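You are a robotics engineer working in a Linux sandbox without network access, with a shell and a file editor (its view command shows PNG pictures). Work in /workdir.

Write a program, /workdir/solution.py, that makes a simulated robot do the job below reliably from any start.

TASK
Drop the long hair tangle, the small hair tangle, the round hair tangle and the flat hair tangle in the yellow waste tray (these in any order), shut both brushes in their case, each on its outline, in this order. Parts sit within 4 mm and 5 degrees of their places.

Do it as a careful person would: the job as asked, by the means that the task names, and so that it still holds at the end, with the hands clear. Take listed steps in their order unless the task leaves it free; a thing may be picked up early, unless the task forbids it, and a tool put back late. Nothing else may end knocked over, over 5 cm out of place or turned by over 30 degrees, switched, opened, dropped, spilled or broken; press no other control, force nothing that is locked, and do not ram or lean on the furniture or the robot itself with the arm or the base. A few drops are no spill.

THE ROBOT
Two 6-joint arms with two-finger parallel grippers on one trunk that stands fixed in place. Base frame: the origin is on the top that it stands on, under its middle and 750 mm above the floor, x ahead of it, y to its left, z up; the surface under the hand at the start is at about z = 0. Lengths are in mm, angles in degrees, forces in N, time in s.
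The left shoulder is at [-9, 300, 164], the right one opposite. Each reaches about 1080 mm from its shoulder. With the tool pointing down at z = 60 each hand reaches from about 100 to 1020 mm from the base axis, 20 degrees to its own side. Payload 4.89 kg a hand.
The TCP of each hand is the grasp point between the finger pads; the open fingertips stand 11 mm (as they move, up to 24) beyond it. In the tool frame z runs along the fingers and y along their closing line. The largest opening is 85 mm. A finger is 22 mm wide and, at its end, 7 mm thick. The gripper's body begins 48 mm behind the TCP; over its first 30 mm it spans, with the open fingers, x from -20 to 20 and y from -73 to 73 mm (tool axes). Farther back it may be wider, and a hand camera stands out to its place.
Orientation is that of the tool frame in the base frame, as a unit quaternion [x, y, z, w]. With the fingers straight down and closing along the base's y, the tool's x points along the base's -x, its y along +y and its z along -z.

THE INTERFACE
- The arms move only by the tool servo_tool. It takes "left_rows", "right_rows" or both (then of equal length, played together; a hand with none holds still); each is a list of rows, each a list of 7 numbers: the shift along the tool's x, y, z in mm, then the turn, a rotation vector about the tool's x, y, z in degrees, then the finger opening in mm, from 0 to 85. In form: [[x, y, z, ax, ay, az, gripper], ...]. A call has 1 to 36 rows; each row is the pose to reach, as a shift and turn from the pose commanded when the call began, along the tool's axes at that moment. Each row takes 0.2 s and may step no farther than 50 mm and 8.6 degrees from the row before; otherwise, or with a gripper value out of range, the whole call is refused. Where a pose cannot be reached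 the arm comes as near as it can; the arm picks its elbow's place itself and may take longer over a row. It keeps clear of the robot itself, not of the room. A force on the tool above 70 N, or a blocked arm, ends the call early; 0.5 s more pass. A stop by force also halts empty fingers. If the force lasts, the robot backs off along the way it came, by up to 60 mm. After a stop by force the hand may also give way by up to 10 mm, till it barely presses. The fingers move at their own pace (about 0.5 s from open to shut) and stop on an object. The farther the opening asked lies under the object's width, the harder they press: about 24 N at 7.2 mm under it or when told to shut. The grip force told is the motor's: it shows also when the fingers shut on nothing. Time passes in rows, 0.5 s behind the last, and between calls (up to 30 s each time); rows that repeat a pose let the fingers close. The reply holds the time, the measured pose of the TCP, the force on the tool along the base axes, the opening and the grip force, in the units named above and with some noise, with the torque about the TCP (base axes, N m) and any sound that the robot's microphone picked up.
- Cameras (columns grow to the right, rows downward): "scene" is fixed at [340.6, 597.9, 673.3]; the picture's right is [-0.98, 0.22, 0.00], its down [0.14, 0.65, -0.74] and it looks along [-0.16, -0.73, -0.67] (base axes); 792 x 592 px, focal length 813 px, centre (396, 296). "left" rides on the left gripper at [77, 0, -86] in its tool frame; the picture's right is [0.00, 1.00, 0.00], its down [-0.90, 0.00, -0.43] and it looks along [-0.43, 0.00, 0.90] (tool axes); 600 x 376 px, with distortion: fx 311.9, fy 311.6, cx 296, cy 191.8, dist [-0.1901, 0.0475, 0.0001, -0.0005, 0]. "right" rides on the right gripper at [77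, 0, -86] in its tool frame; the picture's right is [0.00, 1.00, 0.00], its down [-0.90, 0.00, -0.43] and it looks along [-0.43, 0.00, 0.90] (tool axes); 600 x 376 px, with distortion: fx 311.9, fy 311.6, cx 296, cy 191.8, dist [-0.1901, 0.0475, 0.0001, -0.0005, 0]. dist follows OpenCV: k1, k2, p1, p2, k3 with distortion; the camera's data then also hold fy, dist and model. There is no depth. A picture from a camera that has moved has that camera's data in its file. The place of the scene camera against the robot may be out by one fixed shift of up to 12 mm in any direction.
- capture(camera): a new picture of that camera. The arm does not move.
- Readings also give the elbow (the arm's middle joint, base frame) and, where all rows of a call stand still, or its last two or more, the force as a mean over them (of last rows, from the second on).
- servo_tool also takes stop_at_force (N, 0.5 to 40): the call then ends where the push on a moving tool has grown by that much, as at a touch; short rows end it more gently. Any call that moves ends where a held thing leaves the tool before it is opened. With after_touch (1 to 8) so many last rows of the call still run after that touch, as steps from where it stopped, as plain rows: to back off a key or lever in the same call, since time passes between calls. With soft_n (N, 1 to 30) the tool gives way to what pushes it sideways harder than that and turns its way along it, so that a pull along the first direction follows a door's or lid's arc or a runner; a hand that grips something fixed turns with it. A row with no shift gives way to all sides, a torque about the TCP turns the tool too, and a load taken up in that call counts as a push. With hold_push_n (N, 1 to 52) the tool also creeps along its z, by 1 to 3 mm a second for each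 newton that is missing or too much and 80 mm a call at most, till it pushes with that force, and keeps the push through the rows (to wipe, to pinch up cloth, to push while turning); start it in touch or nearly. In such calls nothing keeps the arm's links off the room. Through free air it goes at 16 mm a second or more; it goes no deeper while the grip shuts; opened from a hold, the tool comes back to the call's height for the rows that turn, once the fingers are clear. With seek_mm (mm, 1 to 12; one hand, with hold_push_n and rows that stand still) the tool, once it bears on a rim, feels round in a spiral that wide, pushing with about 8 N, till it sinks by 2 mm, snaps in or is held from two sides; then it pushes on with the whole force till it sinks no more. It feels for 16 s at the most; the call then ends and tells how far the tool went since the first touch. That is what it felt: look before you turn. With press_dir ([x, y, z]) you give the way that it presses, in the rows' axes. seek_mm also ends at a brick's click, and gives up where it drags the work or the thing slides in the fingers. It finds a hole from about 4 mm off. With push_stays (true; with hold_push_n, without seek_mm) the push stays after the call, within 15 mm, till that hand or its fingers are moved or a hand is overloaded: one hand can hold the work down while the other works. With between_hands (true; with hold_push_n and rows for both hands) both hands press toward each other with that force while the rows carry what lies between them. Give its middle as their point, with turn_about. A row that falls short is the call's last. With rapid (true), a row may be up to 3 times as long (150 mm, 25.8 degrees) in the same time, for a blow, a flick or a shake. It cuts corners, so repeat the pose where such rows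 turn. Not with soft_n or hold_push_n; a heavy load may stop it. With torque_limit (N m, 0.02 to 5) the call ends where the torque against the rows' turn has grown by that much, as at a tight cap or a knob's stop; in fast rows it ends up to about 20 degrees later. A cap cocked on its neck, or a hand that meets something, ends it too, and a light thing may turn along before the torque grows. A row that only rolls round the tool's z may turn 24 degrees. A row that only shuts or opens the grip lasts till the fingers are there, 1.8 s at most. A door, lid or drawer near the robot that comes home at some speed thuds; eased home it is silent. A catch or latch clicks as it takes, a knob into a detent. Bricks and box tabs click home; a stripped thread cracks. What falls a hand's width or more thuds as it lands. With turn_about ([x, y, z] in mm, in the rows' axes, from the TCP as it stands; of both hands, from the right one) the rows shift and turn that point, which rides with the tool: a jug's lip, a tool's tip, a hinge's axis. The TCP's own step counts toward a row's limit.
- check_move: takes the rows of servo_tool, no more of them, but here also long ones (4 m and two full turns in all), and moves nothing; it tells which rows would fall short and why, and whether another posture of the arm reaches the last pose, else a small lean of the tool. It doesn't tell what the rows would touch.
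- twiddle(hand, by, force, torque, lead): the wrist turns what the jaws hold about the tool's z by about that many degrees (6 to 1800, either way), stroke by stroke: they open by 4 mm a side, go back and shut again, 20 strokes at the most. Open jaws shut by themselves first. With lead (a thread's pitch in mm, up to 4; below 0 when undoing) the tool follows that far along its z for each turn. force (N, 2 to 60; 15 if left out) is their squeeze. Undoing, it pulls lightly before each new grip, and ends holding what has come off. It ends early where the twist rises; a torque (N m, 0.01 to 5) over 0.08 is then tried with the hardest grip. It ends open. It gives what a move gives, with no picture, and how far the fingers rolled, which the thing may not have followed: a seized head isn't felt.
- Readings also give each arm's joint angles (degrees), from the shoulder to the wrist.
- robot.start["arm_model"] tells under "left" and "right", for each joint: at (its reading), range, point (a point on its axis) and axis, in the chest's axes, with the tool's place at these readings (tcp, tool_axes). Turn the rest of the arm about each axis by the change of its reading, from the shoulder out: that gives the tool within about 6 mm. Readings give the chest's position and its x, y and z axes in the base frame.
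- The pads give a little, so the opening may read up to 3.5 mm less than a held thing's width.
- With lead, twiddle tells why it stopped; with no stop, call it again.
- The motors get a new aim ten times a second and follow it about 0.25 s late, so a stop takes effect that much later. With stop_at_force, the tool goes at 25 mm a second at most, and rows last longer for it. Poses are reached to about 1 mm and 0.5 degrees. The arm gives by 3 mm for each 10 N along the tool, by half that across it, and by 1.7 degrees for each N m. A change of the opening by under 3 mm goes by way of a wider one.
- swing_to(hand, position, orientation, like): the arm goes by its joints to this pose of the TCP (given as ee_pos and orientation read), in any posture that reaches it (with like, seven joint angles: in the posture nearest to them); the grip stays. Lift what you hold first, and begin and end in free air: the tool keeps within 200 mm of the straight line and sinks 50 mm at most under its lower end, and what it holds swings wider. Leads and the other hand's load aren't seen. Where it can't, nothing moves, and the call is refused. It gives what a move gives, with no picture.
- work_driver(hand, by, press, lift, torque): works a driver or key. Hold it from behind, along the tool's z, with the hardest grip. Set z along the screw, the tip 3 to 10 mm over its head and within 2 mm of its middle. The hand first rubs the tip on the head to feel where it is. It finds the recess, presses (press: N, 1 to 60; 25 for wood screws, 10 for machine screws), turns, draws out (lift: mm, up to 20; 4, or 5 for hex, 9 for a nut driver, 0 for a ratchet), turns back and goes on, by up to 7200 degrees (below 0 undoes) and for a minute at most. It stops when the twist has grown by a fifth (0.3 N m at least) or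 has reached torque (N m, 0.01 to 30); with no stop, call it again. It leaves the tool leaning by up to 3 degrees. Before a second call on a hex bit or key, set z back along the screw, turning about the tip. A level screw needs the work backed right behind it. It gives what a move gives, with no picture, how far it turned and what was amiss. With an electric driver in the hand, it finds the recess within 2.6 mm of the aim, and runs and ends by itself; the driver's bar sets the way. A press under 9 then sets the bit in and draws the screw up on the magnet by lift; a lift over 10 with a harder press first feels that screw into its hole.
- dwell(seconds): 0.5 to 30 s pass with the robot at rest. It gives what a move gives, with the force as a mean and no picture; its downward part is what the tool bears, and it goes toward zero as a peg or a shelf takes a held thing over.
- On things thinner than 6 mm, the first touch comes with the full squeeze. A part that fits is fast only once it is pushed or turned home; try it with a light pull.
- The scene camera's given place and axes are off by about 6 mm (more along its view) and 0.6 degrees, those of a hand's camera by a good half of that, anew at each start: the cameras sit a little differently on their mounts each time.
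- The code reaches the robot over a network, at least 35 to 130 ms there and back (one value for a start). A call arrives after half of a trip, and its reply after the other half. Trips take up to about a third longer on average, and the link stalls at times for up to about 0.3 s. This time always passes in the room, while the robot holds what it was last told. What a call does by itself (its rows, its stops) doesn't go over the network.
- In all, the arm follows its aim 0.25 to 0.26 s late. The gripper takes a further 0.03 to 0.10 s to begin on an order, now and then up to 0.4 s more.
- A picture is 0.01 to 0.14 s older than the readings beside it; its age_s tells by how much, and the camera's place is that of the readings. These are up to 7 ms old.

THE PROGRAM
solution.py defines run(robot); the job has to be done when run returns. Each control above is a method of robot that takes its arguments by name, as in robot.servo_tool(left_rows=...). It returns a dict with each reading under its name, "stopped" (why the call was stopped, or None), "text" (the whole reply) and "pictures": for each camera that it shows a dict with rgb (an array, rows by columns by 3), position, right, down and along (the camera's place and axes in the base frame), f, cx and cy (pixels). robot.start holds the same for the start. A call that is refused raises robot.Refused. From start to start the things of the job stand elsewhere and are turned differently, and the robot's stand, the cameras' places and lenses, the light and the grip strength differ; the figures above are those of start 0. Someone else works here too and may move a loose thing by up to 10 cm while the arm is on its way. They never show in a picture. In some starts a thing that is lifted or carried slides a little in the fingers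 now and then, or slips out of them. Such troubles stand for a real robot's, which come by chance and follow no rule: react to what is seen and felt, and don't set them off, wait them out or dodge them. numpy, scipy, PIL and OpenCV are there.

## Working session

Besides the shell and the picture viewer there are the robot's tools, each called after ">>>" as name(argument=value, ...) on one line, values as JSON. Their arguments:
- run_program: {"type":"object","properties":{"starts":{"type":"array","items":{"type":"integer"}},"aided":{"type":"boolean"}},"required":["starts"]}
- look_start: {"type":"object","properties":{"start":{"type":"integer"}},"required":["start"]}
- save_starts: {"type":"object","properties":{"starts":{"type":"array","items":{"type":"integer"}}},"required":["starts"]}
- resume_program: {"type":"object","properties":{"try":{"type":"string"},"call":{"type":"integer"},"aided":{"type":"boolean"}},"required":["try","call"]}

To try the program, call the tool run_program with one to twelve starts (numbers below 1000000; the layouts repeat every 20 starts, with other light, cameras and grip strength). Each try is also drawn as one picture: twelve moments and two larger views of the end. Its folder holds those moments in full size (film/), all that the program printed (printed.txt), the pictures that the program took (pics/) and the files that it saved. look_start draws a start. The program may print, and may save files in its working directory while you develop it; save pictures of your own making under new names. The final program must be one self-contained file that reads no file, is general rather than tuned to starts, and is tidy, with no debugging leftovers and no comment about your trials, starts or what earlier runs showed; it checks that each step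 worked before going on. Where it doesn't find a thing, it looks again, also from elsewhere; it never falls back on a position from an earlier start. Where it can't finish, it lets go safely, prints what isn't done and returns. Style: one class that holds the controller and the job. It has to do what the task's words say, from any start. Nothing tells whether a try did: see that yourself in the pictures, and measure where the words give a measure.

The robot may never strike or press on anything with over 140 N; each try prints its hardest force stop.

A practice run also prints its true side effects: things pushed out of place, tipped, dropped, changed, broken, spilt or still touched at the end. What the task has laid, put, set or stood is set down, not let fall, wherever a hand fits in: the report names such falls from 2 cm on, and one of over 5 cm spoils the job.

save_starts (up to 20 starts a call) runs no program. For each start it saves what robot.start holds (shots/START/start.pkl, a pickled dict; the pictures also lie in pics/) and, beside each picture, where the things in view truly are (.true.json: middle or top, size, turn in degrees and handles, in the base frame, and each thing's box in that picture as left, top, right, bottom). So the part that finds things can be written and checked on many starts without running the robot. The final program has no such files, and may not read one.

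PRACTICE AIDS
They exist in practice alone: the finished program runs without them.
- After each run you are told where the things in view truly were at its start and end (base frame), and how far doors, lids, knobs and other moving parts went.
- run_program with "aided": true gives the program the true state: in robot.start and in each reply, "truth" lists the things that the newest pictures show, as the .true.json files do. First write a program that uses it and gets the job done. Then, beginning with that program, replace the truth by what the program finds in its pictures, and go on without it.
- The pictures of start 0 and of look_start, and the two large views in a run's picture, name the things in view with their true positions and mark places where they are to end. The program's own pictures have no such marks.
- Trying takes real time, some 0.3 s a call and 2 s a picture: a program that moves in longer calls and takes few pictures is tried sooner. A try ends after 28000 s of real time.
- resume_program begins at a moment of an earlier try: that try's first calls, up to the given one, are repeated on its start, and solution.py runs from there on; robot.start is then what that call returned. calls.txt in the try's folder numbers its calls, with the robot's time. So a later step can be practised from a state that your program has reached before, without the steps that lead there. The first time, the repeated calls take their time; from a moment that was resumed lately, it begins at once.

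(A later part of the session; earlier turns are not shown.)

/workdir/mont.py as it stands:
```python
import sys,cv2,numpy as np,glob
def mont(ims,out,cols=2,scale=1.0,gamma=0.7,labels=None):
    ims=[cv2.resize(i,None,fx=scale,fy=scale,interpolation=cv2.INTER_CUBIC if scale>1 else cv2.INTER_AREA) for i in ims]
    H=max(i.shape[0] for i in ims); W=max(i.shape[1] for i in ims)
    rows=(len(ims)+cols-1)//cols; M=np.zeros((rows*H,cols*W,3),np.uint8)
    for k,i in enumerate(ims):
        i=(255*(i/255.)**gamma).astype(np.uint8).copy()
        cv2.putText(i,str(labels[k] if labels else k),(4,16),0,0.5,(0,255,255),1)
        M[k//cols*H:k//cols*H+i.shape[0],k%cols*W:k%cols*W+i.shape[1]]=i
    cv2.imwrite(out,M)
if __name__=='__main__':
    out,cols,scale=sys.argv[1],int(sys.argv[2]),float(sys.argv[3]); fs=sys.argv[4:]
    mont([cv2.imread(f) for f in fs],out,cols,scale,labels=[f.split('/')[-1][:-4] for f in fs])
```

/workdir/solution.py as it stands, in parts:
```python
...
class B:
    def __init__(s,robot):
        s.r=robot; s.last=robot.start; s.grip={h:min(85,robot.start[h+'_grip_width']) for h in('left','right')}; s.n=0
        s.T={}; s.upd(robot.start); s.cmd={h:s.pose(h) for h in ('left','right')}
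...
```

View /workdir/v/m.png

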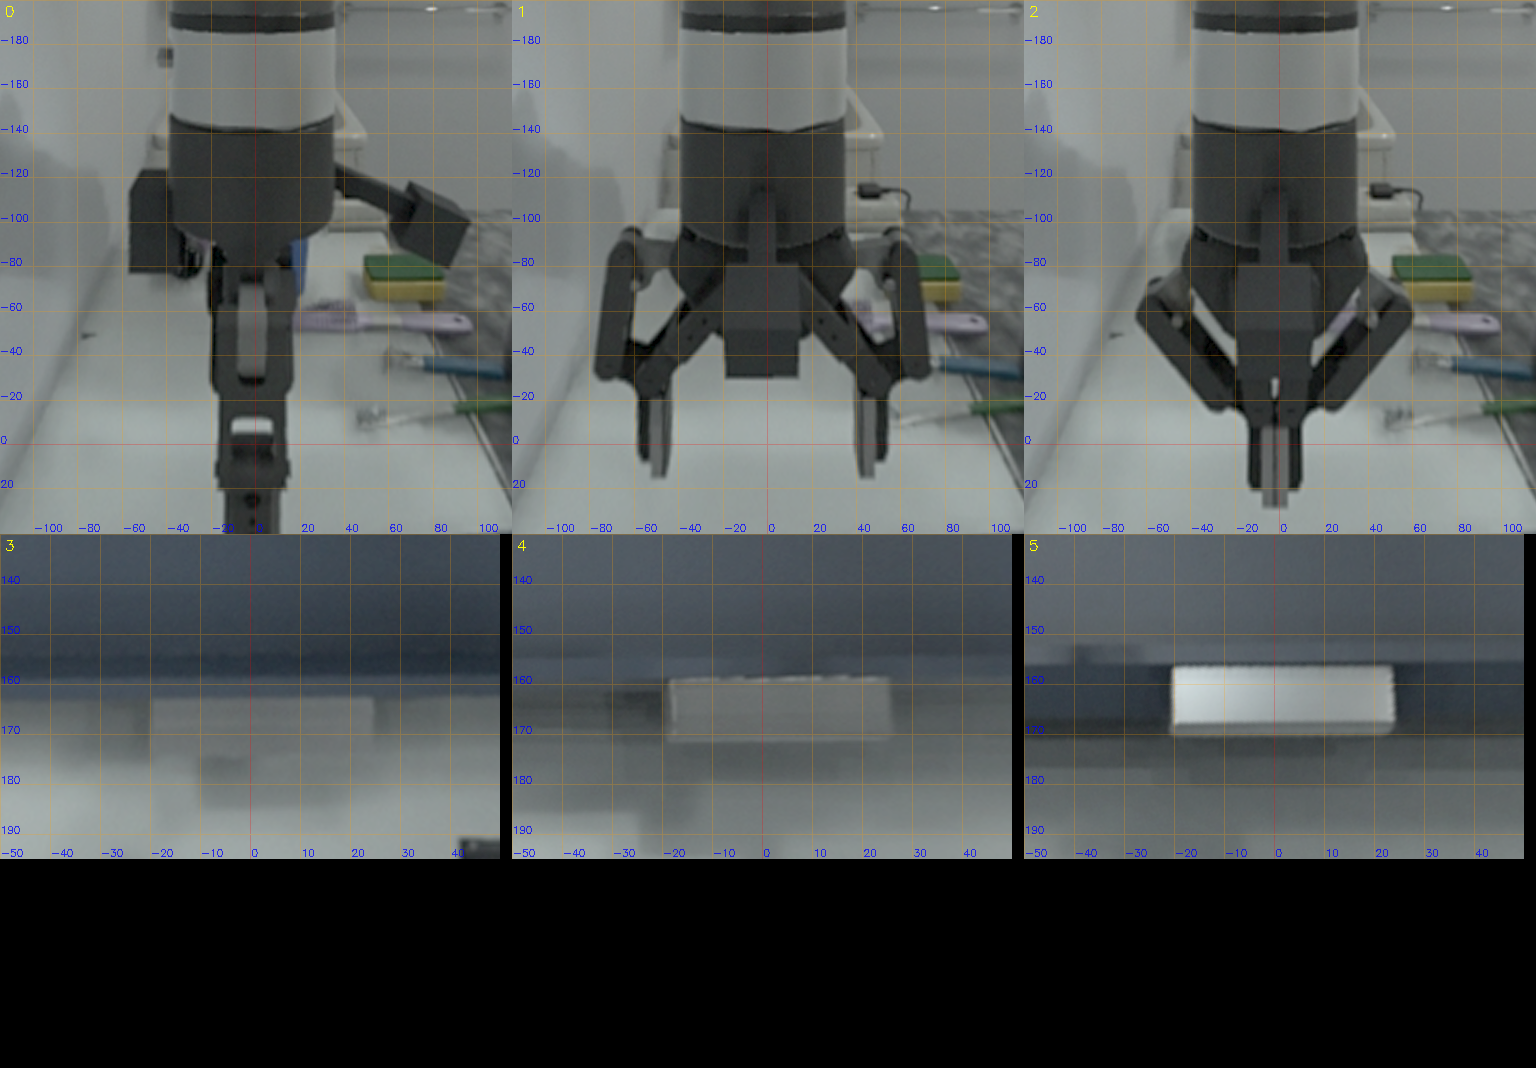

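```bash
mkdir -p /workdir/src; cd /workdir/src; cat > 00_head.py <<'E'
"""Pluck the hair tangles off two brushes into the waste tray, then shut the brushes in their case."""
import itertools

import cv2
import numpy as np
from scipy import ndimage
from scipy.optimize import least_squares
from scipy.spatial.transform import Rotation

HANDS = ("left", "right")
UP = np.array([0.0, 0.0, 1.0])

# The arm (mm): side offset of the wrist, upper arm, forearm, wrist link, wrist centre to TCP.
OFFSET, UPPER, FORE, WRIST, TOOL = 134.0, 425.0, 392.0, 100.0, 242.0


class Trouble(Exception):
    """A step that did not work out."""


class BrushJob:
    """Controller for the two arms, and the job that they do."""

E
cat > 10_kin.py <<'E'
    def __init__(self, robot):
        self.robot = robot
        self.now = dict(robot.start)
        chest = np.array(robot.start["chest position"], float)
        model = robot.start["arm_model"]
        self.base = {h: chest + model[h]["point"][0] for h in HANDS}
        self.limits = {h: np.radians(np.delete(np.array(model[h]["range"], float), 2, axis=0)) for h in HANDS}
        self.aim = {h: self.pose(h) for h in HANDS}
        self.doubt = {h: 0.5 for h in HANDS}
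        self.opening = {h: min(85.0, self.now[h + "_grip_width"]) for h in HANDS}
        self.load = {h: None for h in HANDS}
        self.wall = 590.0
        self.things = {}
        self.rng = np.random.default_rng(0)
        self.setup()

    # ------------------------------------------------------------------ geometry

    @staticmethod
    def heading(angle):
        """Level unit vector at this angle (degrees) from the base's x."""
        a = np.radians(angle)
        return np.stack([np.cos(a), np.sin(a), np.zeros_like(a)], -1)

    @staticmethod
    def wrap(angle):
        return (angle + 180.0) % 360.0 - 180.0

    @classmethod
    def attitude(cls, yaw, lean=0.0, toward=0.0):
        """Tool axes: fingers down, camera opposite to the heading yaw, then leant to point toward a heading."""
        yaw, lean, toward = np.broadcast_arrays(*(np.asarray(v, float) for v in (yaw, lean, toward)))
        down = np.stack([-cls.heading(yaw), cls.heading(yaw + 90), -UP * np.ones(yaw.shape + (1,))], -1)
        turn = cls.heading(toward - 90) * np.radians(lean)[..., None]
        return Rotation.from_rotvec(turn.reshape(-1, 3)).as_matrix().reshape(down.shape) @ down

    @staticmethod
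    def tip(opening):
        """How far the fingertips stand beyond the TCP at this opening."""
        return np.interp(opening, [0, 12, 30, 40, 50, 60, 70, 85], [23.8, 24.1, 23.5, 22.5, 20.9, 18.8, 16.2, 11.0])

    def joints(self, hand, p, R):
        """Joint angles (radians) for tool poses in the working posture, and how far (degrees) they are from a limit."""
        side = 1.0 if hand == "right" else -1.0
        t = R[..., 2]
        w = p - TOOL * t - self.base[hand]
        rho = np.hypot(w[..., 0], w[..., 1])
        psi = np.arctan2(w[..., 1], w[..., 0]) - side * np.arcsin(np.minimum(OFFSET / rho, 1))
        e, n = self.heading(np.degrees(psi)), self.heading(np.degrees(psi) + 90)
        q5 = np.arccos(np.clip(side * (t * n).sum(-1), -1, 1))
        beta = np.arctan2(-(t * e).sum(-1), -t[..., 2])
        link = e * np.cos(beta)[..., None] - UP * np.sin(beta)[..., None]
        r, z = (w * e).sum(-1) - WRIST * np.cos(beta), w[..., 2] + WRIST * np.sin(beta)
        q3 = np.arccos(np.clip((r * r + z * z - UPPER ** 2 - FORE ** 2) / (2 * UPPER * FORE), -1, 1))
        q1 = np.arctan2(r, z) - np.arctan2(FORE * np.sin(q3), UPPER + FORE * np.cos(q3))
        q6 = np.arctan2(side * (np.cross(-link, R[..., 0]) * t).sum(-1), -(link * R[..., 0]).sum(-1))
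        q = np.stack([side * psi, q1, q3, q1 + q3 - beta, q5, q6], -1)
        low, high = self.limits[hand].T + np.radians([[0, 0, 14, 0, 188, 0], [0, 0, 0, 0, -8, 0]])
        slack = np.degrees(np.minimum(q - low, high - q).min(-1))
        return q, np.minimum(slack, (rho - OFFSET - 25) / 3)

    def linkage(self, hand, q):
        """Elbow, wrist joint, wrist centre, side axis, wrist link and tool pose for joint angles."""
        side = 1.0 if hand == "right" else -1.0
        psi = np.degrees(side * q[..., 0])
        e, n = self.heading(psi), side * self.heading(psi + 90)
        q1, q3, q4, q5, q6 = (q[..., k, None] for k in range(1, 6))
        beta = q1 + q3 - q4
        elbow = self.base[hand] + UPPER * (e * np.sin(q1) + UP * np.cos(q1))
        wrist = elbow + FORE * (e * np.sin(q1 + q3) + UP * np.cos(q1 + q3))
        link = e * np.cos(beta) - UP * np.sin(beta)
        t = n * np.cos(q5) - (UP * np.cos(beta) + e * np.sin(beta)) * np.sin(q5)
        x = -link * np.cos(q6) - side * np.cross(t, link) * np.sin(q6)
        centre = wrist + OFFSET * n + WRIST * link
        return elbow, wrist, centre, n, link, centre + TOOL * t, np.stack([x, np.cross(t, x), t], -1)

    def hand_balls(self, opening):
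        """Balls (x, y, z, radius in the tool frame) around the gripper and its camera; the last six are the fingers."""
        half, tip = opening / 2, self.tip(opening)
        balls = [(0, 0, -150, 41), (0, 0, -118, 41), (80, 0, -98, 23), (50, 0, -114, 13), (-46, 0, -88, 22),
                 (-46, 0, -112, 22), (0, 18, -76, 27), (0, -18, -76, 27)]
        for s in (1, -1):
            balls += [(0, s * (42 + 0.2 * half), -60 - 0.5 * half, 20), (0, s * (24 + 0.8 * half), tip - 62, 20),
                      (0, s * (half + 14), tip - 46, 18)]
        for s in (1, -1):
            balls += [(0, s * (half + 4), tip - 24, 13), (5, s * (half + 3), tip - 7, 7), (-5, s * (half + 3), tip - 7, 7)]
        return np.array(balls, float)

    def body(self, hand, q, opening=None):
        """Centres and radii of balls around the whole arm, from the foot to the fingers and what they carry."""
        elbow, wrist, centre, n, link, p, R = self.linkage(hand, q)
        foot = self.base[hand] + 0 * n
        bars = [(foot - 135 * UP, foot + 10 * UP, 3, 68), (foot + 70 * n, foot + 158 * n, 3, 62),
                (foot + 138 * n + (elbow - foot) / 8, elbow + 138 * n, 8, 51), (elbow + 15 * n, elbow + 150 * n, 4, 60),
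                (elbow + 7 * n + (wrist - elbow) / 9, wrist + 7 * n, 9, 42), (wrist - 15 * n, wrist + 95 * n, 4, 43),
                (centre - 118 * link, centre - 40 * link, 3, 43), (centre - 20 * R[..., 2], centre + 58 * R[..., 2], 3, 43)]
        balls = self.hand_balls(self.opening[hand] if opening is None else opening)
        if self.load[hand] is not None:
            balls = np.vstack([balls, self.load[hand]])
        centres = [a + (b - a) * k for a, b, count, _ in bars for k in np.linspace(0, 1, count)]
        centres = np.concatenate([np.stack(centres, -2), p[..., None, :] + balls[:, :3] @ np.swapaxes(R, -1, -2)], -2)
        return centres, np.concatenate([[r for _, _, count, r in bars for _ in range(count)], balls[:, 3]])

    @staticmethod
    def gap(a, ra, b, rb):
        """Least distance between two sets of balls."""
        d2 = (a * a).sum(-1)[..., :, None] + (b * b).sum(-1)[..., None, :] - 2 * a @ np.swapaxes(b, -1, -2)
        return (np.sqrt(np.maximum(d2, 0)) - ra[:, None] - rb).min((-1, -2))

    def box_gap(self, points, box):
        """Distance of points from an upright box (x, y, yaw, half length, half width, height) on the counter."""
        x, y, yaw, length, width, height = box
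        d = points - [x, y, 0]
        out = np.stack([abs(d @ self.heading(yaw)) - length, abs(d @ self.heading(yaw + 90)) - width, d[..., 2] - height], -1)
        return np.linalg.norm(np.maximum(out, 0), axis=-1) + np.minimum(out.max(-1), 0)

    def clearance(self, hand, q, opening=None, touch=(), other=True):
        """Room (mm) left around an arm at these joint angles; its fingers and load may meet the things in touch."""
        c, r = self.body(hand, q, opening)
        upper, forearm, wrist, tool, fingers = 6, 18, 27, 37, 51
        mast = np.array([(x, 0, 85, 33) for x in (-90, -50, -10, 20, 40)] + [(0, 0, 25, 52)]
                        + [(-10 - 0.207 * h, 0, 94 + h, 22) for h in range(20, 900, 30)], float)
        gaps = [self.gap(c[..., wrist:, :], r[wrist:], c[..., :upper + 6, :], r[:upper + 6]),
                self.gap(c[..., tool:, :], r[tool:], c[..., forearm:wrist + 1, :], r[forearm:wrist + 1]) + 8,
                self.gap(c[..., upper:, :], r[upper:], mast[:, :3], mast[:, 3]),
                (self.wall - c[..., 0] - r).min(-1)]
        if other:
            mate = HANDS[hand == "left"]
            gaps.append(self.gap(c, r, *(self.body(mate, self.angles(mate)) if other is True else other)))
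        for name, box in self.obstacles():
            part = slice(forearm, fingers if name in touch else None)
            gaps.append((self.box_gap(c[..., part, :], box) - r[part]).min(-1))
        return np.min(gaps, axis=0)

    def room(self, hand, p, R, **how):
        """Clearance at tool poses; negative where they are out of reach."""
        q, slack = self.joints(hand, np.asarray(p, float), R)
        return np.minimum(self.clearance(hand, q, **how), 4 * slack - 4)

E
cat > 20_move.py <<'E'
    # ------------------------------------------------------------------ moving

    def pose(self, hand):
        return np.array(self.now[hand + "_ee_pos"], float), Rotation.from_quat(self.now[hand + "_orientation"]).as_matrix()

    def angles(self, hand):
        return self.joints(hand, *self.aim[hand])[0]

    def width(self, hand):
        return self.now[hand + "_grip_width"]

    def call(self, control, **arguments):
        reply = getattr(self.robot, control)(**arguments)
        self.now.update(reply)
        return reply

    def play(self, hand, poses, openings=None, **options):
        """Run one hand through poses, a row each. Returns why it was stopped, or None."""
        poses = list(poses)
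        openings = [self.opening[hand]] * len(poses) if openings is None else list(openings)
        while poses:
            p0, R0 = self.aim[hand]
            rows = []
            for (p, R), opening in zip(poses[:36], openings):
                turn = Rotation.from_matrix(R0.T @ R).as_rotvec(degrees=True)
                if rows and np.linalg.norm(turn) > 120:
                    break
                rows.append([float(v) for v in (*(R0.T @ (p - p0)), *turn, np.clip(opening, 0, 85))])
            reply = self.call("servo_tool", **{hand + "_rows": rows}, **options)
            self.opening[hand] = rows[-1][6]
            goal, (p, R) = poses[len(rows) - 1], self.pose(hand)
            miss = np.linalg.norm(goal[0] - p)
            if reply["stopped"] or "hold_push_n" in options or miss > 8:
                self.aim[hand], self.doubt[hand] = (p, R), 1.0
                return reply["stopped"] or (None if "hold_push_n" in options else "fell short")
            # The commanded pose is not told, so after a stop it is learnt again from moves in free air.
            free = np.linalg.norm(self.now[hand + "_wrist_force"]) < 2.5 and np.abs(rows[-1][:6]).max() > 1
            gain = self.doubt[hand] / (self.doubt[hand] + 1) if free else 0.0
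            self.doubt[hand] *= 1 - gain
            self.aim[hand] = self.between(goal, (p, R), gain)
            poses, openings = poses[len(rows):], openings[len(rows):]
        return None

    @staticmethod
    def between(a, b, k):
        turn = Rotation.from_matrix(a[1].T @ b[1]).as_rotvec()
        return a[0] + (b[0] - a[0]) * k, a[1] @ Rotation.from_rotvec(turn * k).as_matrix()

    def line(self, a, b, step, turn=6.0):
        angle = np.degrees(Rotation.from_matrix(a[1].T @ b[1]).magnitude())
        count = int(max(1, np.ceil(np.linalg.norm(b[0] - a[0]) / step), np.ceil(angle / turn)))
        return [self.between(a, b, k / count) for k in range(1, count + 1)]

    def move(self, hand, p, R=None, step=15.0, opening=None, **options):
        """Go in a straight line, step mm a row."""
        goal = np.asarray(p, float), self.aim[hand][1] if R is None else R
        poses = self.line(self.aim[hand], goal, step) + [goal]
        return self.play(hand, poses, None if opening is None else [opening] * len(poses), **options)

    def rise(self, hand, by, step=12.0):
        return self.move(hand, self.aim[hand][0] + by * UP, step=step)

    def grip(self, hand, opening):
        """Open or shut the fingers in place, and return the width that they stop at."""
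        self.play(hand, [self.aim[hand]] * 2, [opening] * 2)
        return self.width(hand)

    def leg(self, hand, qa, qb, straight, margin, opening):
        """Joint angles along a way between two postures, straight or by the joints; None where it is not clear."""
        k = np.linspace(0, 1, int(np.degrees(np.abs(qb - qa).max()) / 1.5) + 8)[:, None]
        q = qa + (qb - qa) * k
        p, R = self.linkage(hand, q)[5:]
        if straight:
            p = p[0] + (p[-1] - p[0]) * k
        again, slack = self.joints(hand, p, R)
        q = again if straight else q
        if np.abs(again - q).max() > 0.01 or np.abs(np.diff(q, axis=0)).max() > 0.25:
            return None
        room = np.minimum(self.clearance(hand, q, opening), 4 * slack)
        along = np.concatenate([[0], np.cumsum(np.linalg.norm(np.diff(p, axis=0), axis=1))])
        need = np.minimum(margin, np.minimum(room[0] - 3 + 0.1 * along, room[-1] - 3 + 0.1 * (along[-1] - along)))
        return q if (room >= need).all() else None

    def route(self, hand, p, R, opening, margin=22.0):
        """Joint angles along a clear way to a pose: direct, over the top, or by a point found at random."""
        start, goal = self.angles(hand), self.joints(hand, p, R)[0]
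        here = self.aim[hand]

        def raised(pose, by, lean=1.0):
            z = pose[1][:, 2]
            upright = Rotation.from_rotvec(np.cross(z, -UP) * (1 - lean)).as_matrix() @ pose[1]
            return pose[0] + by * UP, upright

        def ways():
            yield []
            for by in (40, 90, 160):
                top = max(here[0][2], p[2]) + by
                yield [raised(here, top - here[0][2]), raised((p, R), top - p[2])]
            for _ in range(150):
                q = start + (goal - start) * self.rng.uniform(0, 1, 6)
                at, axes = self.linkage(hand, q)[5:]
                via = raised((at + self.rng.normal(0, [110, 110, 0]), axes), self.rng.uniform(0, 220), self.rng.uniform())
                ends = [(pose[0] + self.rng.uniform(0, 70) * (UP - pose[1][:, 2]), pose[1]) for pose in (here, (p, R))]
                yield [via] if self.rng.uniform() < 0.4 else [ends[0], via, ends[1]]

        for stops in ways():
            if any(self.room(hand, *stop, opening=opening) < margin / 2 for stop in stops):
                continue
            postures = [start] + [self.joints(hand, *stop)[0] for stop in stops] + [goal]
            legs = []
            for qa, qb in zip(postures, postures[1:]):
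                way = self.leg(hand, qa, qb, True, margin, opening)
                way = self.leg(hand, qa, qb, False, margin, opening) if way is None else way
                if way is None:
                    break
                legs.append(way)
            else:
                return legs
        raise Trouble(f"no clear way for the {hand} hand")

    def travel(self, hand, p, R, opening=None, step=36.0):
        """Go to a pose through free air, along a way that is clear of the room and the other arm."""
        p = np.asarray(p, float)
        opening = self.opening[hand] if opening is None else opening
        poses = []
        for q in self.route(hand, p, R, max(opening, self.opening[hand])):
            at, axes = self.linkage(hand, q)[5:]
            turns = np.degrees(Rotation.from_matrix(np.swapaxes(axes[:-1], 1, 2) @ axes[1:]).magnitude())
            cost = np.max([np.linalg.norm(np.diff(at, axis=0), axis=1) / step, turns / (step / 5.2),
                           np.degrees(np.abs(np.diff(q, axis=0)).max(1)) / 9], axis=0)
            cost = np.concatenate([[0], np.cumsum(cost + 1e-6)])
            marks = np.concatenate([[0.4], np.arange(1.2, cost[-1] - 0.5, 1.0), [cost[-1] - 0.3, cost[-1]]])
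            q = np.stack([np.interp(np.sort(marks), cost, column) for column in q.T], -1)
            poses += zip(*self.linkage(hand, q)[5:])
        stopped = self.play(hand, poses + [(p, R)], [opening] * (len(poses) + 1))
        if stopped:
            raise Trouble(f"the {hand} hand was stopped on its way: {stopped}")

E
cat > dev_base.py <<'E'
    def setup(self):
        self.T={}; self.upd(self.robot.start)
    def upd(self,o):
        for x in o.get('truth') or []: self.T[x['name']]=x
    def obstacles(self):
        out=[('counter',(300,0,0,2000,2000,0))]
        for n,t in self.T.items():
            if 'size' in t and len(t['size'])==3 and t['centre'][2]<60: out.append((n,(*t['centre'][:2],t['yaw'],t['size'][0]/2,t['size'][1]/2,t['size'][2])))
        return out
    def cap(self,c,name=None):
        o=self.call('capture',camera=c); self.upd(o); p=o['pictures'][c]
        if name: pickle.dump((p,self.T,{k:v for k,v in self.now.items() if k not in('pictures','truth')}),open(name+'.pkl','wb'))
        return p
    def st(s,h,tag=''):
        L=s.now; print(tag,h,L[h+'_ee_pos'],'F',L.get(h+'_mean force'),'w',L[h+'_grip_width'],'gf',L[h+'_gripper_force'],'t',L['clock'],L.get('stopped') or '')
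    def tr(s,*ns):
        s.upd(s.now)
        print('    ',*[(n,*[t[k] for k in t if k in('centre','top_z','yaw','tilt','now')]) for n in ns for t in [[v for k,v in s.T.items() if k.startswith(n)][0]]])

import pickle
E
cd ..; cat > mkexp.sh <<'E'
cat src/00_head.py src/10_kin.py src/20_move.py src/dev_base.py exp.py > solution.py
E
cat > exp.py <<'E'
def run(robot):
    b=BrushJob(robot); A=b.attitude; H=b.heading
    b.travel('right',[450,-380,250],A(0),50)
    c=np.array([304,-234,0.]); u=H(4)
    R=A(94,40,-86); pt=c-55*u+13.5*UP
    p=pt-b.tip(24)*R[:,2]+11*R[:,0]*np.sign(R[2,0])
    print('room',b.room('left',p,R,opening=24,touch=('pink hairbrush','counter')))
    b.travel('left',p+40*UP,R,24)
    print(b.now['left_joint angles'],np.degrees(b.angles('left')).round(1))
    b.move('left',p+4*UP)
    b.play('left',[b.aim['left']]*10,hold_push_n=25,press_dir=list(R.T@-UP),push_stays=True); b.st('left','press'); b.cap('left'); b.tr('pink')
    for nm,q in (('long',[348,-229]),('small',[391,-229])):
        R=A(4,12,184); p=np.array([*q,28.5])-24*R[:,2]+11*R[:,0]*np.sign(R[2,0])*0.5
        R=A(184); p=np.array([*q,28.5])-24*R[:,2]
        print('room',b.room('right',p,R,opening=50,touch=('pink hairbrush','counter')))
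        b.travel('right',p+50*UP,R,50); b.move('right',p); b.st('right','down')
        b.cap('right'); b.grip('right',0); b.st('right','shut'); b.cap('right'); b.tr(nm,'pink')
        for z in (4,8,12,16,20,25,30,40,60):
            g=(p+z*UP,R); b.play('right',b.line(b.aim['right'],g,3)+[g]*8); b.st('right','up'); print('      L',b.now['left_mean force'],b.now['left_ee_pos'][2],end=''); b.tr(nm,'pink')
        b.cap('right'); b.cap('left')
        b.travel('right',[451,-403,110],R); b.move('right',[451,-403,50]); b.cap('right'); b.grip('right',50); b.move('right',[451,-403,130]); b.cap('right'); b.tr(nm)
E
sh mkexp.sh
```

```text
(no output)
```

>>> run_program(starts=[0], aided=true)

```text
start 0: the program ran to its end; ended at 127 s after 59 calls; force stops 0; side effects: pink brush is still touched; picture: runs/007_start0/film.png
truly, at the start (base frame, mm): long hair tangle middle [348.0, -227.0, 32.0]; waste tray top [451.0, -403.0, 4.0], turned -88.0 degrees; small hair tangle middle [391.0, -229.0, 32.0]; round hair tangle middle [328.0, -111.0, 32.0]; flat hair tangle middle [288.0, -110.0, 32.0]; brush case middle [257.0, 91.0, 12.0], turned 173.0 degrees; mint hairbrush middle [248.0, -104.0, 14.0], turned -5.0 degrees; pink hairbrush middle [304.0, -234.0, 14.0], turned 4.0 degrees; yellow waste tray middle [451.0, -403.0, 18.0], turned -88.0 degrees; brush case lid middle [420.0, 72.0, 15.0], turned to 176.0 degrees (shut 0.0, open 176.0)
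truly, at the end (base frame, mm): long hair tangle middle [450.0, -396.0, 9.0]; waste tray top [451.0, -403.0, 4.0], turned -88.0 degrees; small hair tangle middle [455.0, -416.0, 8.0]; round hair tangle middle [328.0, -111.0, 32.0]; flat hair tangle middle [288.0, -110.0, 32.0]; brush case middle [257.0, 91.0, 12.0], turned 173.0 degrees; mint hairbrush middle [248.0, -104.0, 14.0], turned -5.0 degrees; pink hairbrush middle [304.0, -235.0, 14.0], turned 4.0 degrees; yellow waste tray middle [451.0, -403.0, 18.0], turned -88.0 degrees; brush case lid middle [420.0, 72.0, 15.0], turned to 176.0 degrees (shut 0.0, open 176.0)
truly, parts that move: brush case lid turns from 0 (shut) to 176 (open) degrees: 176 at the start, 176 to 176 on the way, 176 at the end
.0, -235.0, 14.0], 4.0, 0)
up right [348.4, -228.5, 92.2] F [-0.07, 0.22, -1.19] w 2.4 gf 7.2 t 45.7 
      L [-0.31, 3.78, 25.12] 38.7     ('long', [347.0, -228.0, 70.0], 81.0) ('pink', [304.0, -235.0, 14.0], 4.0, 0)
up right [348.1, -229.5, 112.8] F [0.1, 0.26, -1.08] w 2.4 gf 7.2 t 49.2 
      L [-0.09, 3.59, 25.22] 38.7     ('long', [347.0, -229.0, 91.0], 101.0) ('pink', [304.0, -235.0, 14.0], 4.0, 0)
     ('long', [450.0, -397.0, 9.0], 14.0)
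room -1.9601861711167907
down right [391.9, -228.4, 53.2] F [-0.08, -0.02, 0.15] w 50.4 gf 0.1 t 82.7 
shut right [391.9, -228.4, 53.6] F [-0.2, -0.16, 0.45] w 0.4 gf 24.2 t 84.2 
     ('small', [391.0, -229.0, 32.0], 39.0) ('pink', [304.0, -235.0, 14.0], 4.0, 0)
up right [391.9, -228.4, 57.5] F [0.01, -0.33, -0.2] w 0.4 gf 24.2 t 86.8 
      L [-0.8, 3.47, 25.05] 38.7     ('small', [391.0, -229.0, 36.0], 42.0) ('pink', [304.0, -235.0, 14.0], 4.0, 0)
up right [390.8, -228.2, 60.7] F [0.03, -0.06, -0.27] w 0.4 gf 23.6 t 89.4 
      L [-0.75, 3.64, 24.86] 38.7     ('small', [390.0, -229.0, 39.0], 46.0) ('pink', [304.0, -235.0, 14.0], 4.0, 0)
up right [391.2, -228.4, 64.4] F [0.04, -0.26, -0.63] w 0.4 gf 23.8 t 92.0 
      L [-0.93, 3.21, 24.9] 38.7     ('small', [390.0, -229.0, 42.0], 49.0) ('pink', [304.0, -235.0, 14.0], 4.0, 0)
up right [391.2, -228.3, 68.0] F [-0.03, -0.43, -0.59] w 0.4 gf 23.7 t 94.5 
      L [-1.08, 3.24, 25.16] 38.7     ('small', [390.0, -229.0, 46.0], 53.0) ('pink', [304.0, -235.0, 14.0], 4.0, 0)
up right [391.1, -228.4, 72.5] F [0.06, -0.19, -0.61] w 0.4 gf 23.6 t 97.1 
      L [-0.92, 3.33, 24.99] 38.7     ('small', [390.0, -229.0, 50.0], 58.0) ('pink', [304.0, -235.0, 14.0], 4.0, 0)
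up right [390.2, -228.3, 76.9] F [0.29, -0.32, -0.63] w 0.4 gf 24.1 t 99.7 
      L [-1.04, 3.29, 24.97] 38.7     ('small', [389.0, -229.0, 54.0], 62.0) ('pink', [304.0, -235.0, 14.0], 4.0, 0)
up right [391.3, -228.7, 82.5] F [-0.04, -0.16, -0.68] w 0.4 gf 23.6 t 102.3 
      L [-1.02, 3.35, 24.94] 38.7     ('small', [390.0, -229.0, 60.0], 68.0) ('pink', [304.0, -235.0, 14.0], 4.0, 0)
up right [390.7, -228.7, 92.9] F [-0.05, -0.36, -0.66] w 0.4 gf 24.0 t 105.2 
      L [-0.84, 3.33, 24.87] 38.7     ('small', [390.0, -229.0, 70.0], 78.0) ('pink', [304.0, -235.0, 14.0], 4.0, 0)
up right [390.8, -228.9, 112.3] F [-0.04, -0.18, -0.47] w 0.4 gf 22.9 t 108.8 
      L [-0.77, 3.39, 24.87] 38.7     ('small', [390.0, -229.0, 90.0], 97.0) ('pink', [304.0, -235.0, 14.0], 4.0, 0)
     ('small', [455.0, -416.0, 8.0], 12.0)
```

```bash
cd /workdir; d=$(ls -d runs/* | tail -1); cut -c1-200 $d/printed.txt | head -30; python3 mont.py v/m2.png 4 0.65 $(ls $d/pics/*.png | grep -v 000_ | head -20)
```

```text
room 8.808708090024908
[55.4, 30.2, 0.0, 116.5, 182.6, 70.9, 155.7] [ 55.5  30.  116.6 182.5  70.9 155.7]
press left [248.4, -230.9, 38.7] F [-1.64, 3.45, 20.67] w 24.3 gf 1.5 t 10.0 
     ('pink', [304.0, -234.0, 14.0], 4.0, 0)
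room 3.1744452566966705
down right [348.8, -229.2, 52.5] F [-0.02, -0.07, 0.04] w 50.0 gf 0.0 t 18.8 
shut right [348.8, -229.0, 53.0] F [-0.05, 0.35, 0.15] w 2.6 gf 8.0 t 24.6 
     ('long', [348.0, -229.0, 34.0], 42.0) ('pink', [304.0, -234.0, 14.0], 4.0, 0)
up right [348.9, -229.0, 56.8] F [0.15, 0.16, -0.56] w 2.6 gf 7.9 t 27.2 
      L [-2.13, 3.52, 23.42] 38.7     ('long', [348.0, -229.0, 37.0], 46.0) ('pink', [304.0, -234.0, 14.0], 4.0, 0)
up right [347.6, -229.3, 61.4] F [-0.02, 0.4, -1.16] w 2.6 gf 7.6 t 29.8 
      L [-1.87, 3.36, 23.39] 38.7     ('long', [347.0, -229.0, 41.0], 50.0) ('pink', [304.0, -234.0, 14.0], 4.0, 0)
up right [347.3, -229.3, 64.6] F [0.09, 0.34, -1.03] w 2.6 gf 7.7 t 32.4 
      L [-1.79, 3.64, 23.43] 38.7     ('long', [347.0, -229.0, 44.0], 53.0) ('pink', [304.0, -234.0, 14.0], 4.0, 0)
up right [348.6, -229.4, 68.9] F [0.19, 0.55, -1.31] w 2.6 gf 7.5 t 35.0 
      L [-2.12, 3.47, 23.52] 38.7     ('long', [348.0, -229.0, 49.0], 58.0) ('pink', [304.0, -234.0, 14.0], 4.0, 0)
up right [348.3, -229.1, 72.8] F [-0.12, 0.32, -1.34] w 2.6 gf 7.8 t 37.6 
      L [-1.91, 3.27, 23.08] 38.7     ('long', [348.0, -229.0, 52.0], 62.0) ('pink', [304.0, -235.0, 14.0], 4.0, 0)
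up right [347.7, -228.8, 76.9] F [0.19, 0.56, -1.35] w 2.6 gf 7.6 t 40.1 
      L [-1.66, 2.84, 23.3] 38.8     ('long', [347.0, -228.0, 56.0], 66.0) ('pink', [304.0, -235.0, 14.0], 4.0, 1)
up right [348.5, -228.8, 82.4] F [-0.25, 0.5, -1.4] w 2.6 gf 7.6 t 42.7 
      L [-0.13, 3.32, 24.75] 38.7     ('long', [347.0, -228.0, 62.0], 71.0) ('pink', [304.0, -235.0, 14.0], 4.0, 0)
up right [348.4, -228.5, 92.2] F [-0.07, 0.22, -1.19] w 2.4 gf 7.2 t 45.7 
      L [-0.31, 3.78, 25.12] 38.7     ('long', [347.0, -228.0, 70.0], 81.0) ('pink', [304.0, -235.0, 14.0], 4.0, 0)
up right [348.1, -229.5, 112.8] F [0.1, 0.26, -1.08] w 2.4 gf 7.2 t 49.2 
      L [-0.09, 3.59, 25.22] 38.7     ('long', [347.0, -229.0, 91.0], 101.0) ('pink', [304.0, -235.0, 14.0], 4.0, 0)
     ('long', [450.0, -397.0, 9.0], 14.0)
room -1.9601861711167907
down right [391.9, -228.4, 53.2] F [-0.08, -0.02, 0.15] w 50.4 gf 0.1 t 82.7 
shut right [391.9, -228.4, 53.6] F [-0.2, -0.16, 0.45] w 0.4 gf 24.2 t 84.2 
```

View /workdir/v/m2.png

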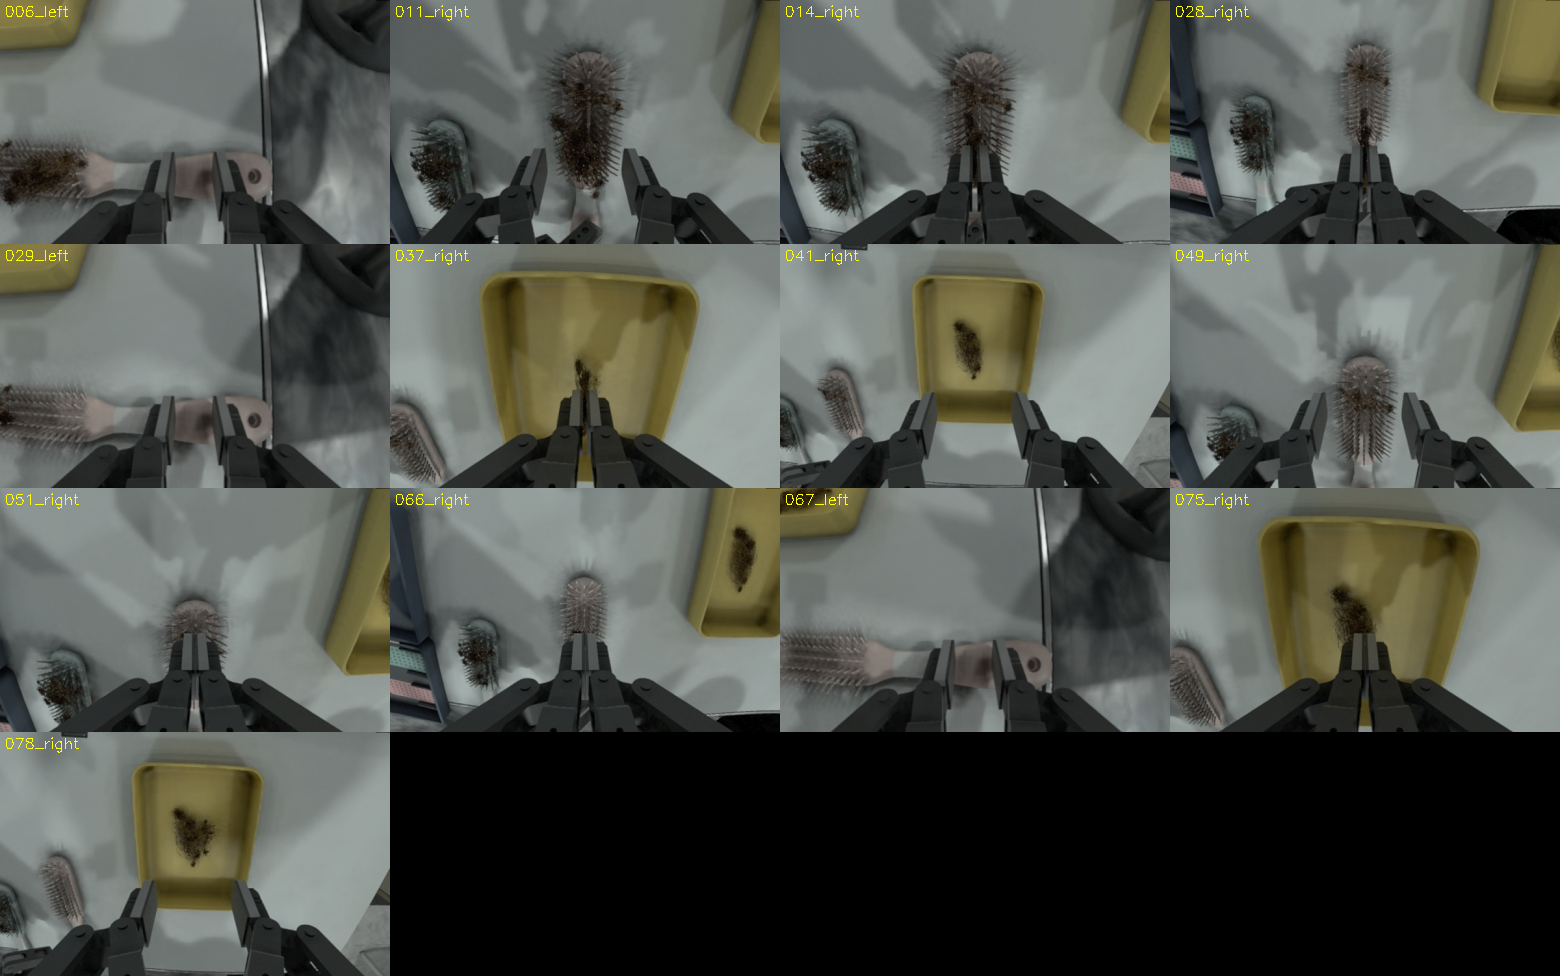

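```bash
cd /workdir; cat > exp.py <<'E'
def run(robot):
    b=BrushJob(robot); A=b.attitude; H=b.heading
    L=b.T['brush case lid']; C=b.T['brush case']
    piv=np.array(L['pivot']); yaw=C['yaw']; f=H(yaw)
    def pose(phi,lean,w=44,out=0):
        # lean>0: fingers point toward the latch side
        er=f*np.cos(np.radians(phi))+UP*np.sin(np.radians(phi)); et=-f*np.sin(np.radians(phi))+UP*np.cos(np.radians(phi))
        R=A(yaw+180,lean,yaw); sd=R[:,2]@et
        tip=piv+er*(160.5+11*abs(sd))+et*(3.6+6*sd)
        return tip-(b.tip(w)+out)*R[:,2],R
    b.travel('left',*pose(176,0,out=50),opening=58)
    b.move('left',*pose(176,0)); b.cap('left'); b.grip('left',39); b.st('left','grip'); b.cap('left'); b.tr('brush case lid','brush case')
    b.travel('right',[370,-230,110],A(-90,70,90),85)
    prev=176
    for phi in (160,135,110,90,70,45,20,6,0):
        b.play('left',[pose(a,0) for a in np.linspace(prev,phi,int((prev-phi)/3)+2)[1:]]+[pose(phi,0)]*4); prev=phi
        b.st('left',f'phi {phi}'); print('    ',[l for l in b.now['text'].split('\n') if 'sound' in l or 'hear' in l or 'click' in l],end=''); b.cap('right'); print(b.T['brush case lid']['now'],b.T['brush case']['centre'],b.T['brush case']['yaw'],b.T['brush case']['tilt'])
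        if phi==90 : 
            b.grip('left',55); b.call('dwell',seconds=1.0); b.cap('right'); print('let go',b.T['brush case lid']['now']); b.grip('left',39); b.st('left')
    b.grip('left',58); b.rise('left',60); b.cap('left'); print(b.T['brush case lid'])
    b.grip('left',0); b.move('left',piv+f*145+UP*(24+24+6),A(yaw+180))
    for k in (5,10,20):
        b.play('left',[b.aim['left']]*8,hold_push_n=k); b.st('left',f'push {k}');print('    ',[l for l in b.now['text'].split('\n') if 'sound' in l or 'hear' in l or 'click' in l],end=''); b.cap('right'); print(b.T['brush case lid']['now'])
    b.rise('left',80); b.cap('right'); print(b.T['brush case lid'])
E
sh mkexp.sh
```

```text
(no output)
```

>>> run_program(starts=[0], aided=true)

```text
start 0: the program ran to its end; ended at 54 s after 41 calls; force stops 0; side effects: none; picture: runs/008_start0/film.png
truly, at the start (base frame, mm): long hair tangle middle [348.0, -227.0, 32.0]; waste tray top [451.0, -403.0, 4.0], turned -88.0 degrees; small hair tangle middle [391.0, -229.0, 32.0]; round hair tangle middle [328.0, -111.0, 32.0]; flat hair tangle middle [288.0, -110.0, 32.0]; brush case middle [257.0, 91.0, 12.0], turned 173.0 degrees; mint hairbrush middle [248.0, -104.0, 14.0], turned -5.0 degrees; pink hairbrush middle [304.0, -234.0, 14.0], turned 4.0 degrees; yellow waste tray middle [451.0, -403.0, 18.0], turned -88.0 degrees; brush case lid middle [420.0, 72.0, 15.0], turned to 176.0 degrees (shut 0.0, open 176.0)
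truly, at the end (base frame, mm): long hair tangle middle [348.0, -227.0, 32.0]; waste tray top [451.0, -403.0, 4.0], turned -88.0 degrees; small hair tangle middle [391.0, -229.0, 32.0]; round hair tangle middle [328.0, -111.0, 32.0]; flat hair tangle middle [288.0, -110.0, 32.0]; brush case middle [250.0, 82.0, 12.0], turned 174.0 degrees; mint hairbrush middle [248.0, -104.0, 14.0], turned -5.0 degrees; pink hairbrush middle [304.0, -234.0, 14.0], turned 4.0 degrees; brush case lid middle [249.0, 82.0, 39.0], turned to -0.0 degrees (shut 0.0, open 176.0); yellow waste tray middle [451.0, -403.0, 18.0], turned -88.0 degrees; old toothbrush middle [210.0, 365.0, 8.0], turned -10.0 degrees; brush-cleaning rake middle [201.0, 430.0, 7.0], turned 10.0 degrees; lilac hairbrush middle [256.0, 510.0, 14.0], turned 3.0 degrees
truly, parts that move: brush case lid turns from 0 (shut) to 176 (open) degrees: 176 at the start, -0 to 176 on the way, -0 at the end
grip left [507.1, 60.1, 48.0] F [0.19, -0.07, 0.52] w 44.0 gf 14.3 t 5.2 
     ('brush case lid', [419.0, 71.0, 15.0], 176.0) ('brush case', [256.0, 91.0, 12.0], 173.0, 0)
phi 160 left [499.6, 60.9, 95.9] F [-0.64, -0.06, -0.84] w 44.0 gf 13.8 t 12.3 
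     []159.0 [257.0, 91.0, 12.0] 173.0 0
phi 135 left [461.7, 65.9, 159.1] F [0.37, 0.12, -0.24] w 44.0 gf 13.9 t 15.5 
     []132.5 [258.0, 91.0, 12.0] 173.0 0
phi 110 left [397.8, 73.9, 198.8] F [0.07, -0.12, -1.03] w 44.0 gf 13.8 t 18.8 
     []105.0 [259.0, 91.0, 12.0] 173.0 0
phi 90 left [339.6, 80.5, 207.9] F [-0.03, -0.15, -1.09] w 39.2 gf 0.0 t 21.3 stopped in row 10 (left hand): the held thing left the tool; the commanded pose is now the measured one
     []91.7 [237.0, 93.0, 12.0] 173.0 0
let go 91.7
 left [339.6, 80.5, 207.6] F [0.16, -0.02, -0.1] w 38.8 gf 0.0 t 25.3 
phi 70 left [282.2, 88.0, 203.9] F [-1.98, -1.27, 8.45] w 39.1 gf 0.8 t 28.1 
     []71.2 [237.0, 93.0, 12.0] 173.0 0
phi 45 left [219.0, 95.8, 165.0] F [-0.17, -0.12, 0.13] w 38.8 gf 0.0 t 31.4 
     ['heard: click']-0.0 [250.0, 92.0, 12.0] 173.0 0
phi 20 left [177.6, 100.9, 102.2] F [0.33, -0.11, -0.04] w 38.8 gf 0.1 t 34.6 
     []-0.0 [250.0, 92.0, 12.0] 173.0 0
phi 6 left [168.5, 100.4, 65.6] F [-0.05, 1.17, 11.84] w 39.6 gf 1.5 t 37.0 
     []-0.0 [250.0, 92.0, 12.0] 173.0 0
phi 0 left [168.6, 100.5, 51.6] F [-4.11, 5.72, 45.97] w 75.0 gf 13.1 t 39.1 
     []-0.0 [250.0, 92.0, 12.0] 173.0 0
{'name': 'brush case lid', 'centre': [248.0, 92.0, 39.0], 'handles': [[164.0, 102.0, 28.0]], 'moves': 'turns', 'axis': [0.12, 0.99, 0.0], 'pivot': [330.0, 82.0, 24.0], 'now': -0.0, 'shut_open': [0.0, 176.0]}
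push 5 left [180.2, 100.6, 67.1] F [-0.56, 0.88, 3.89] w 0.0 gf 14.4 t 47.3 
     []-0.0
push 10 left [180.3, 100.5, 67.1] F [-1.54, 1.74, 9.36] w 0.0 gf 13.6 t 49.6 
     []-0.0
push 20 left [180.4, 100.4, 67.0] F [-3.51, 3.85, 19.15] w 0.0 gf 14.0 t 51.8 
     []-0.0
{'name': 'brush case lid', 'centre': [249.0, 82.0, 39.0], 'handles': [[165.0, 92.0, 28.0]], 'moves': 'turns', 'axis': [0.11, 0.99, 0.0], 'pivot': [331.0, 73.0, 24.0], 'now': -0.0, 'shut_open': [0.0, 176.0]}
```

```bash
cd /workdir; d=$(ls -d runs/* | tail -1); python3 mont.py v/m2.png 4 0.65 $(ls $d/pics/*.png | grep -v 000_ | head -16)
```

```text
(no output)
```

View /workdir/v/m2.png

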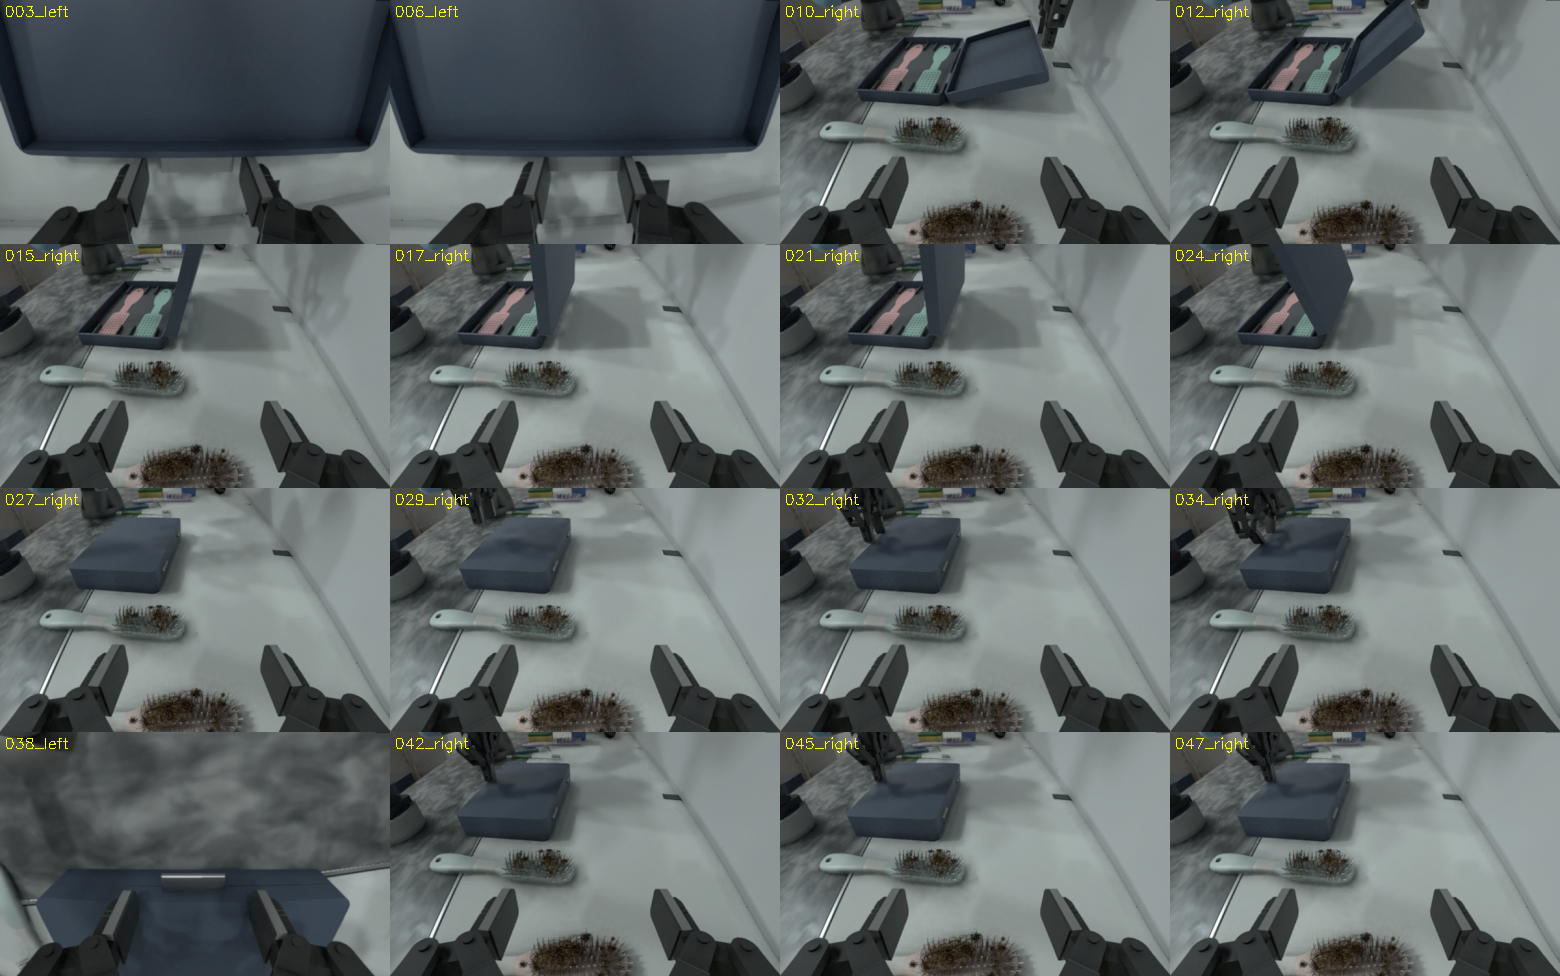

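```bash
cd /workdir; cat > exp.py <<'E'
def run(robot):
    b=BrushJob(robot); A=b.attitude; H=b.heading
    L=b.T['brush case lid']; C=b.T['brush case']
    piv=np.array(L['pivot']); yaw=C['yaw']; f=H(yaw)
    def pose(phi,lean,side,w=44,out=0,rad=167.5):
        er=f*np.cos(np.radians(phi))+UP*np.sin(np.radians(phi)); et=-f*np.sin(np.radians(phi))+UP*np.cos(np.radians(phi))
        R=A(yaw+180,lean,yaw)   # tool x points to the latch side
        P=piv+er*rad+et*4
        return P-(b.tip(w)-4+out)*R[:,2]-side*7.3*R[:,0],R
    def rep(tag):
        b.st('left',tag); print('    ',[l for l in b.now['text'].split('\n') if 'hear' in l],end=''); b.cap('right'); print(b.T['brush case lid']['now'],b.T['brush case']['centre'],b.T['brush case']['yaw'],b.T['brush case']['tilt'])
    def arc(p0,p1,l0,l1,side,n=4):
        for k in range(n):
            ps=[pose(p0+(p1-p0)*s,l0+(l1-l0)*s,side) for s in np.linspace(k/n,(k+1)/n,8)[1:]]
            b.play('left',ps+[ps[-1]]*2); rep(f'phi {p0+(p1-p0)*(k+1)/n}')
    b.travel('right',[370,-230,110],A(-90,70,90),85)
    b.travel('left',*pose(176,0,1,out=40),opening=56)
    b.move('left',*pose(176,0,1)); b.grip('left',39); rep('grip')
    arc(176,80,0,-25,1)
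    b.grip('left',54); rep('let go')
    b.move('left',*pose(80,-25,1,rad=176)); b.move('left',*pose(80,25,-1,rad=176)); b.move('left',*pose(80,25,-1)); rep('pre'); b.grip('left',39); rep('grip')
    if robot.start['left_ee_pos'][1]>20 and robot.start['left_ee_pos'][2]>300:
        arc(80,0,25,-20,-1)
        b.grip('left',56); rep('open'); b.rise('left',60); rep('end')
    else:
        prev=80
        for a in (70,90,62,98,106,114,122,55,48):
            b.play('left',[pose(s,25-(a-80)*0,-1) for s in np.linspace(prev,a,8)]); prev=a; b.grip('left',54); b.call('dwell',seconds=2.0); rep(f'free at {a}'); b.grip('left',39)
            if b.width('left')<42: break
E
sh mkexp.sh
```

```text
(no output)
```

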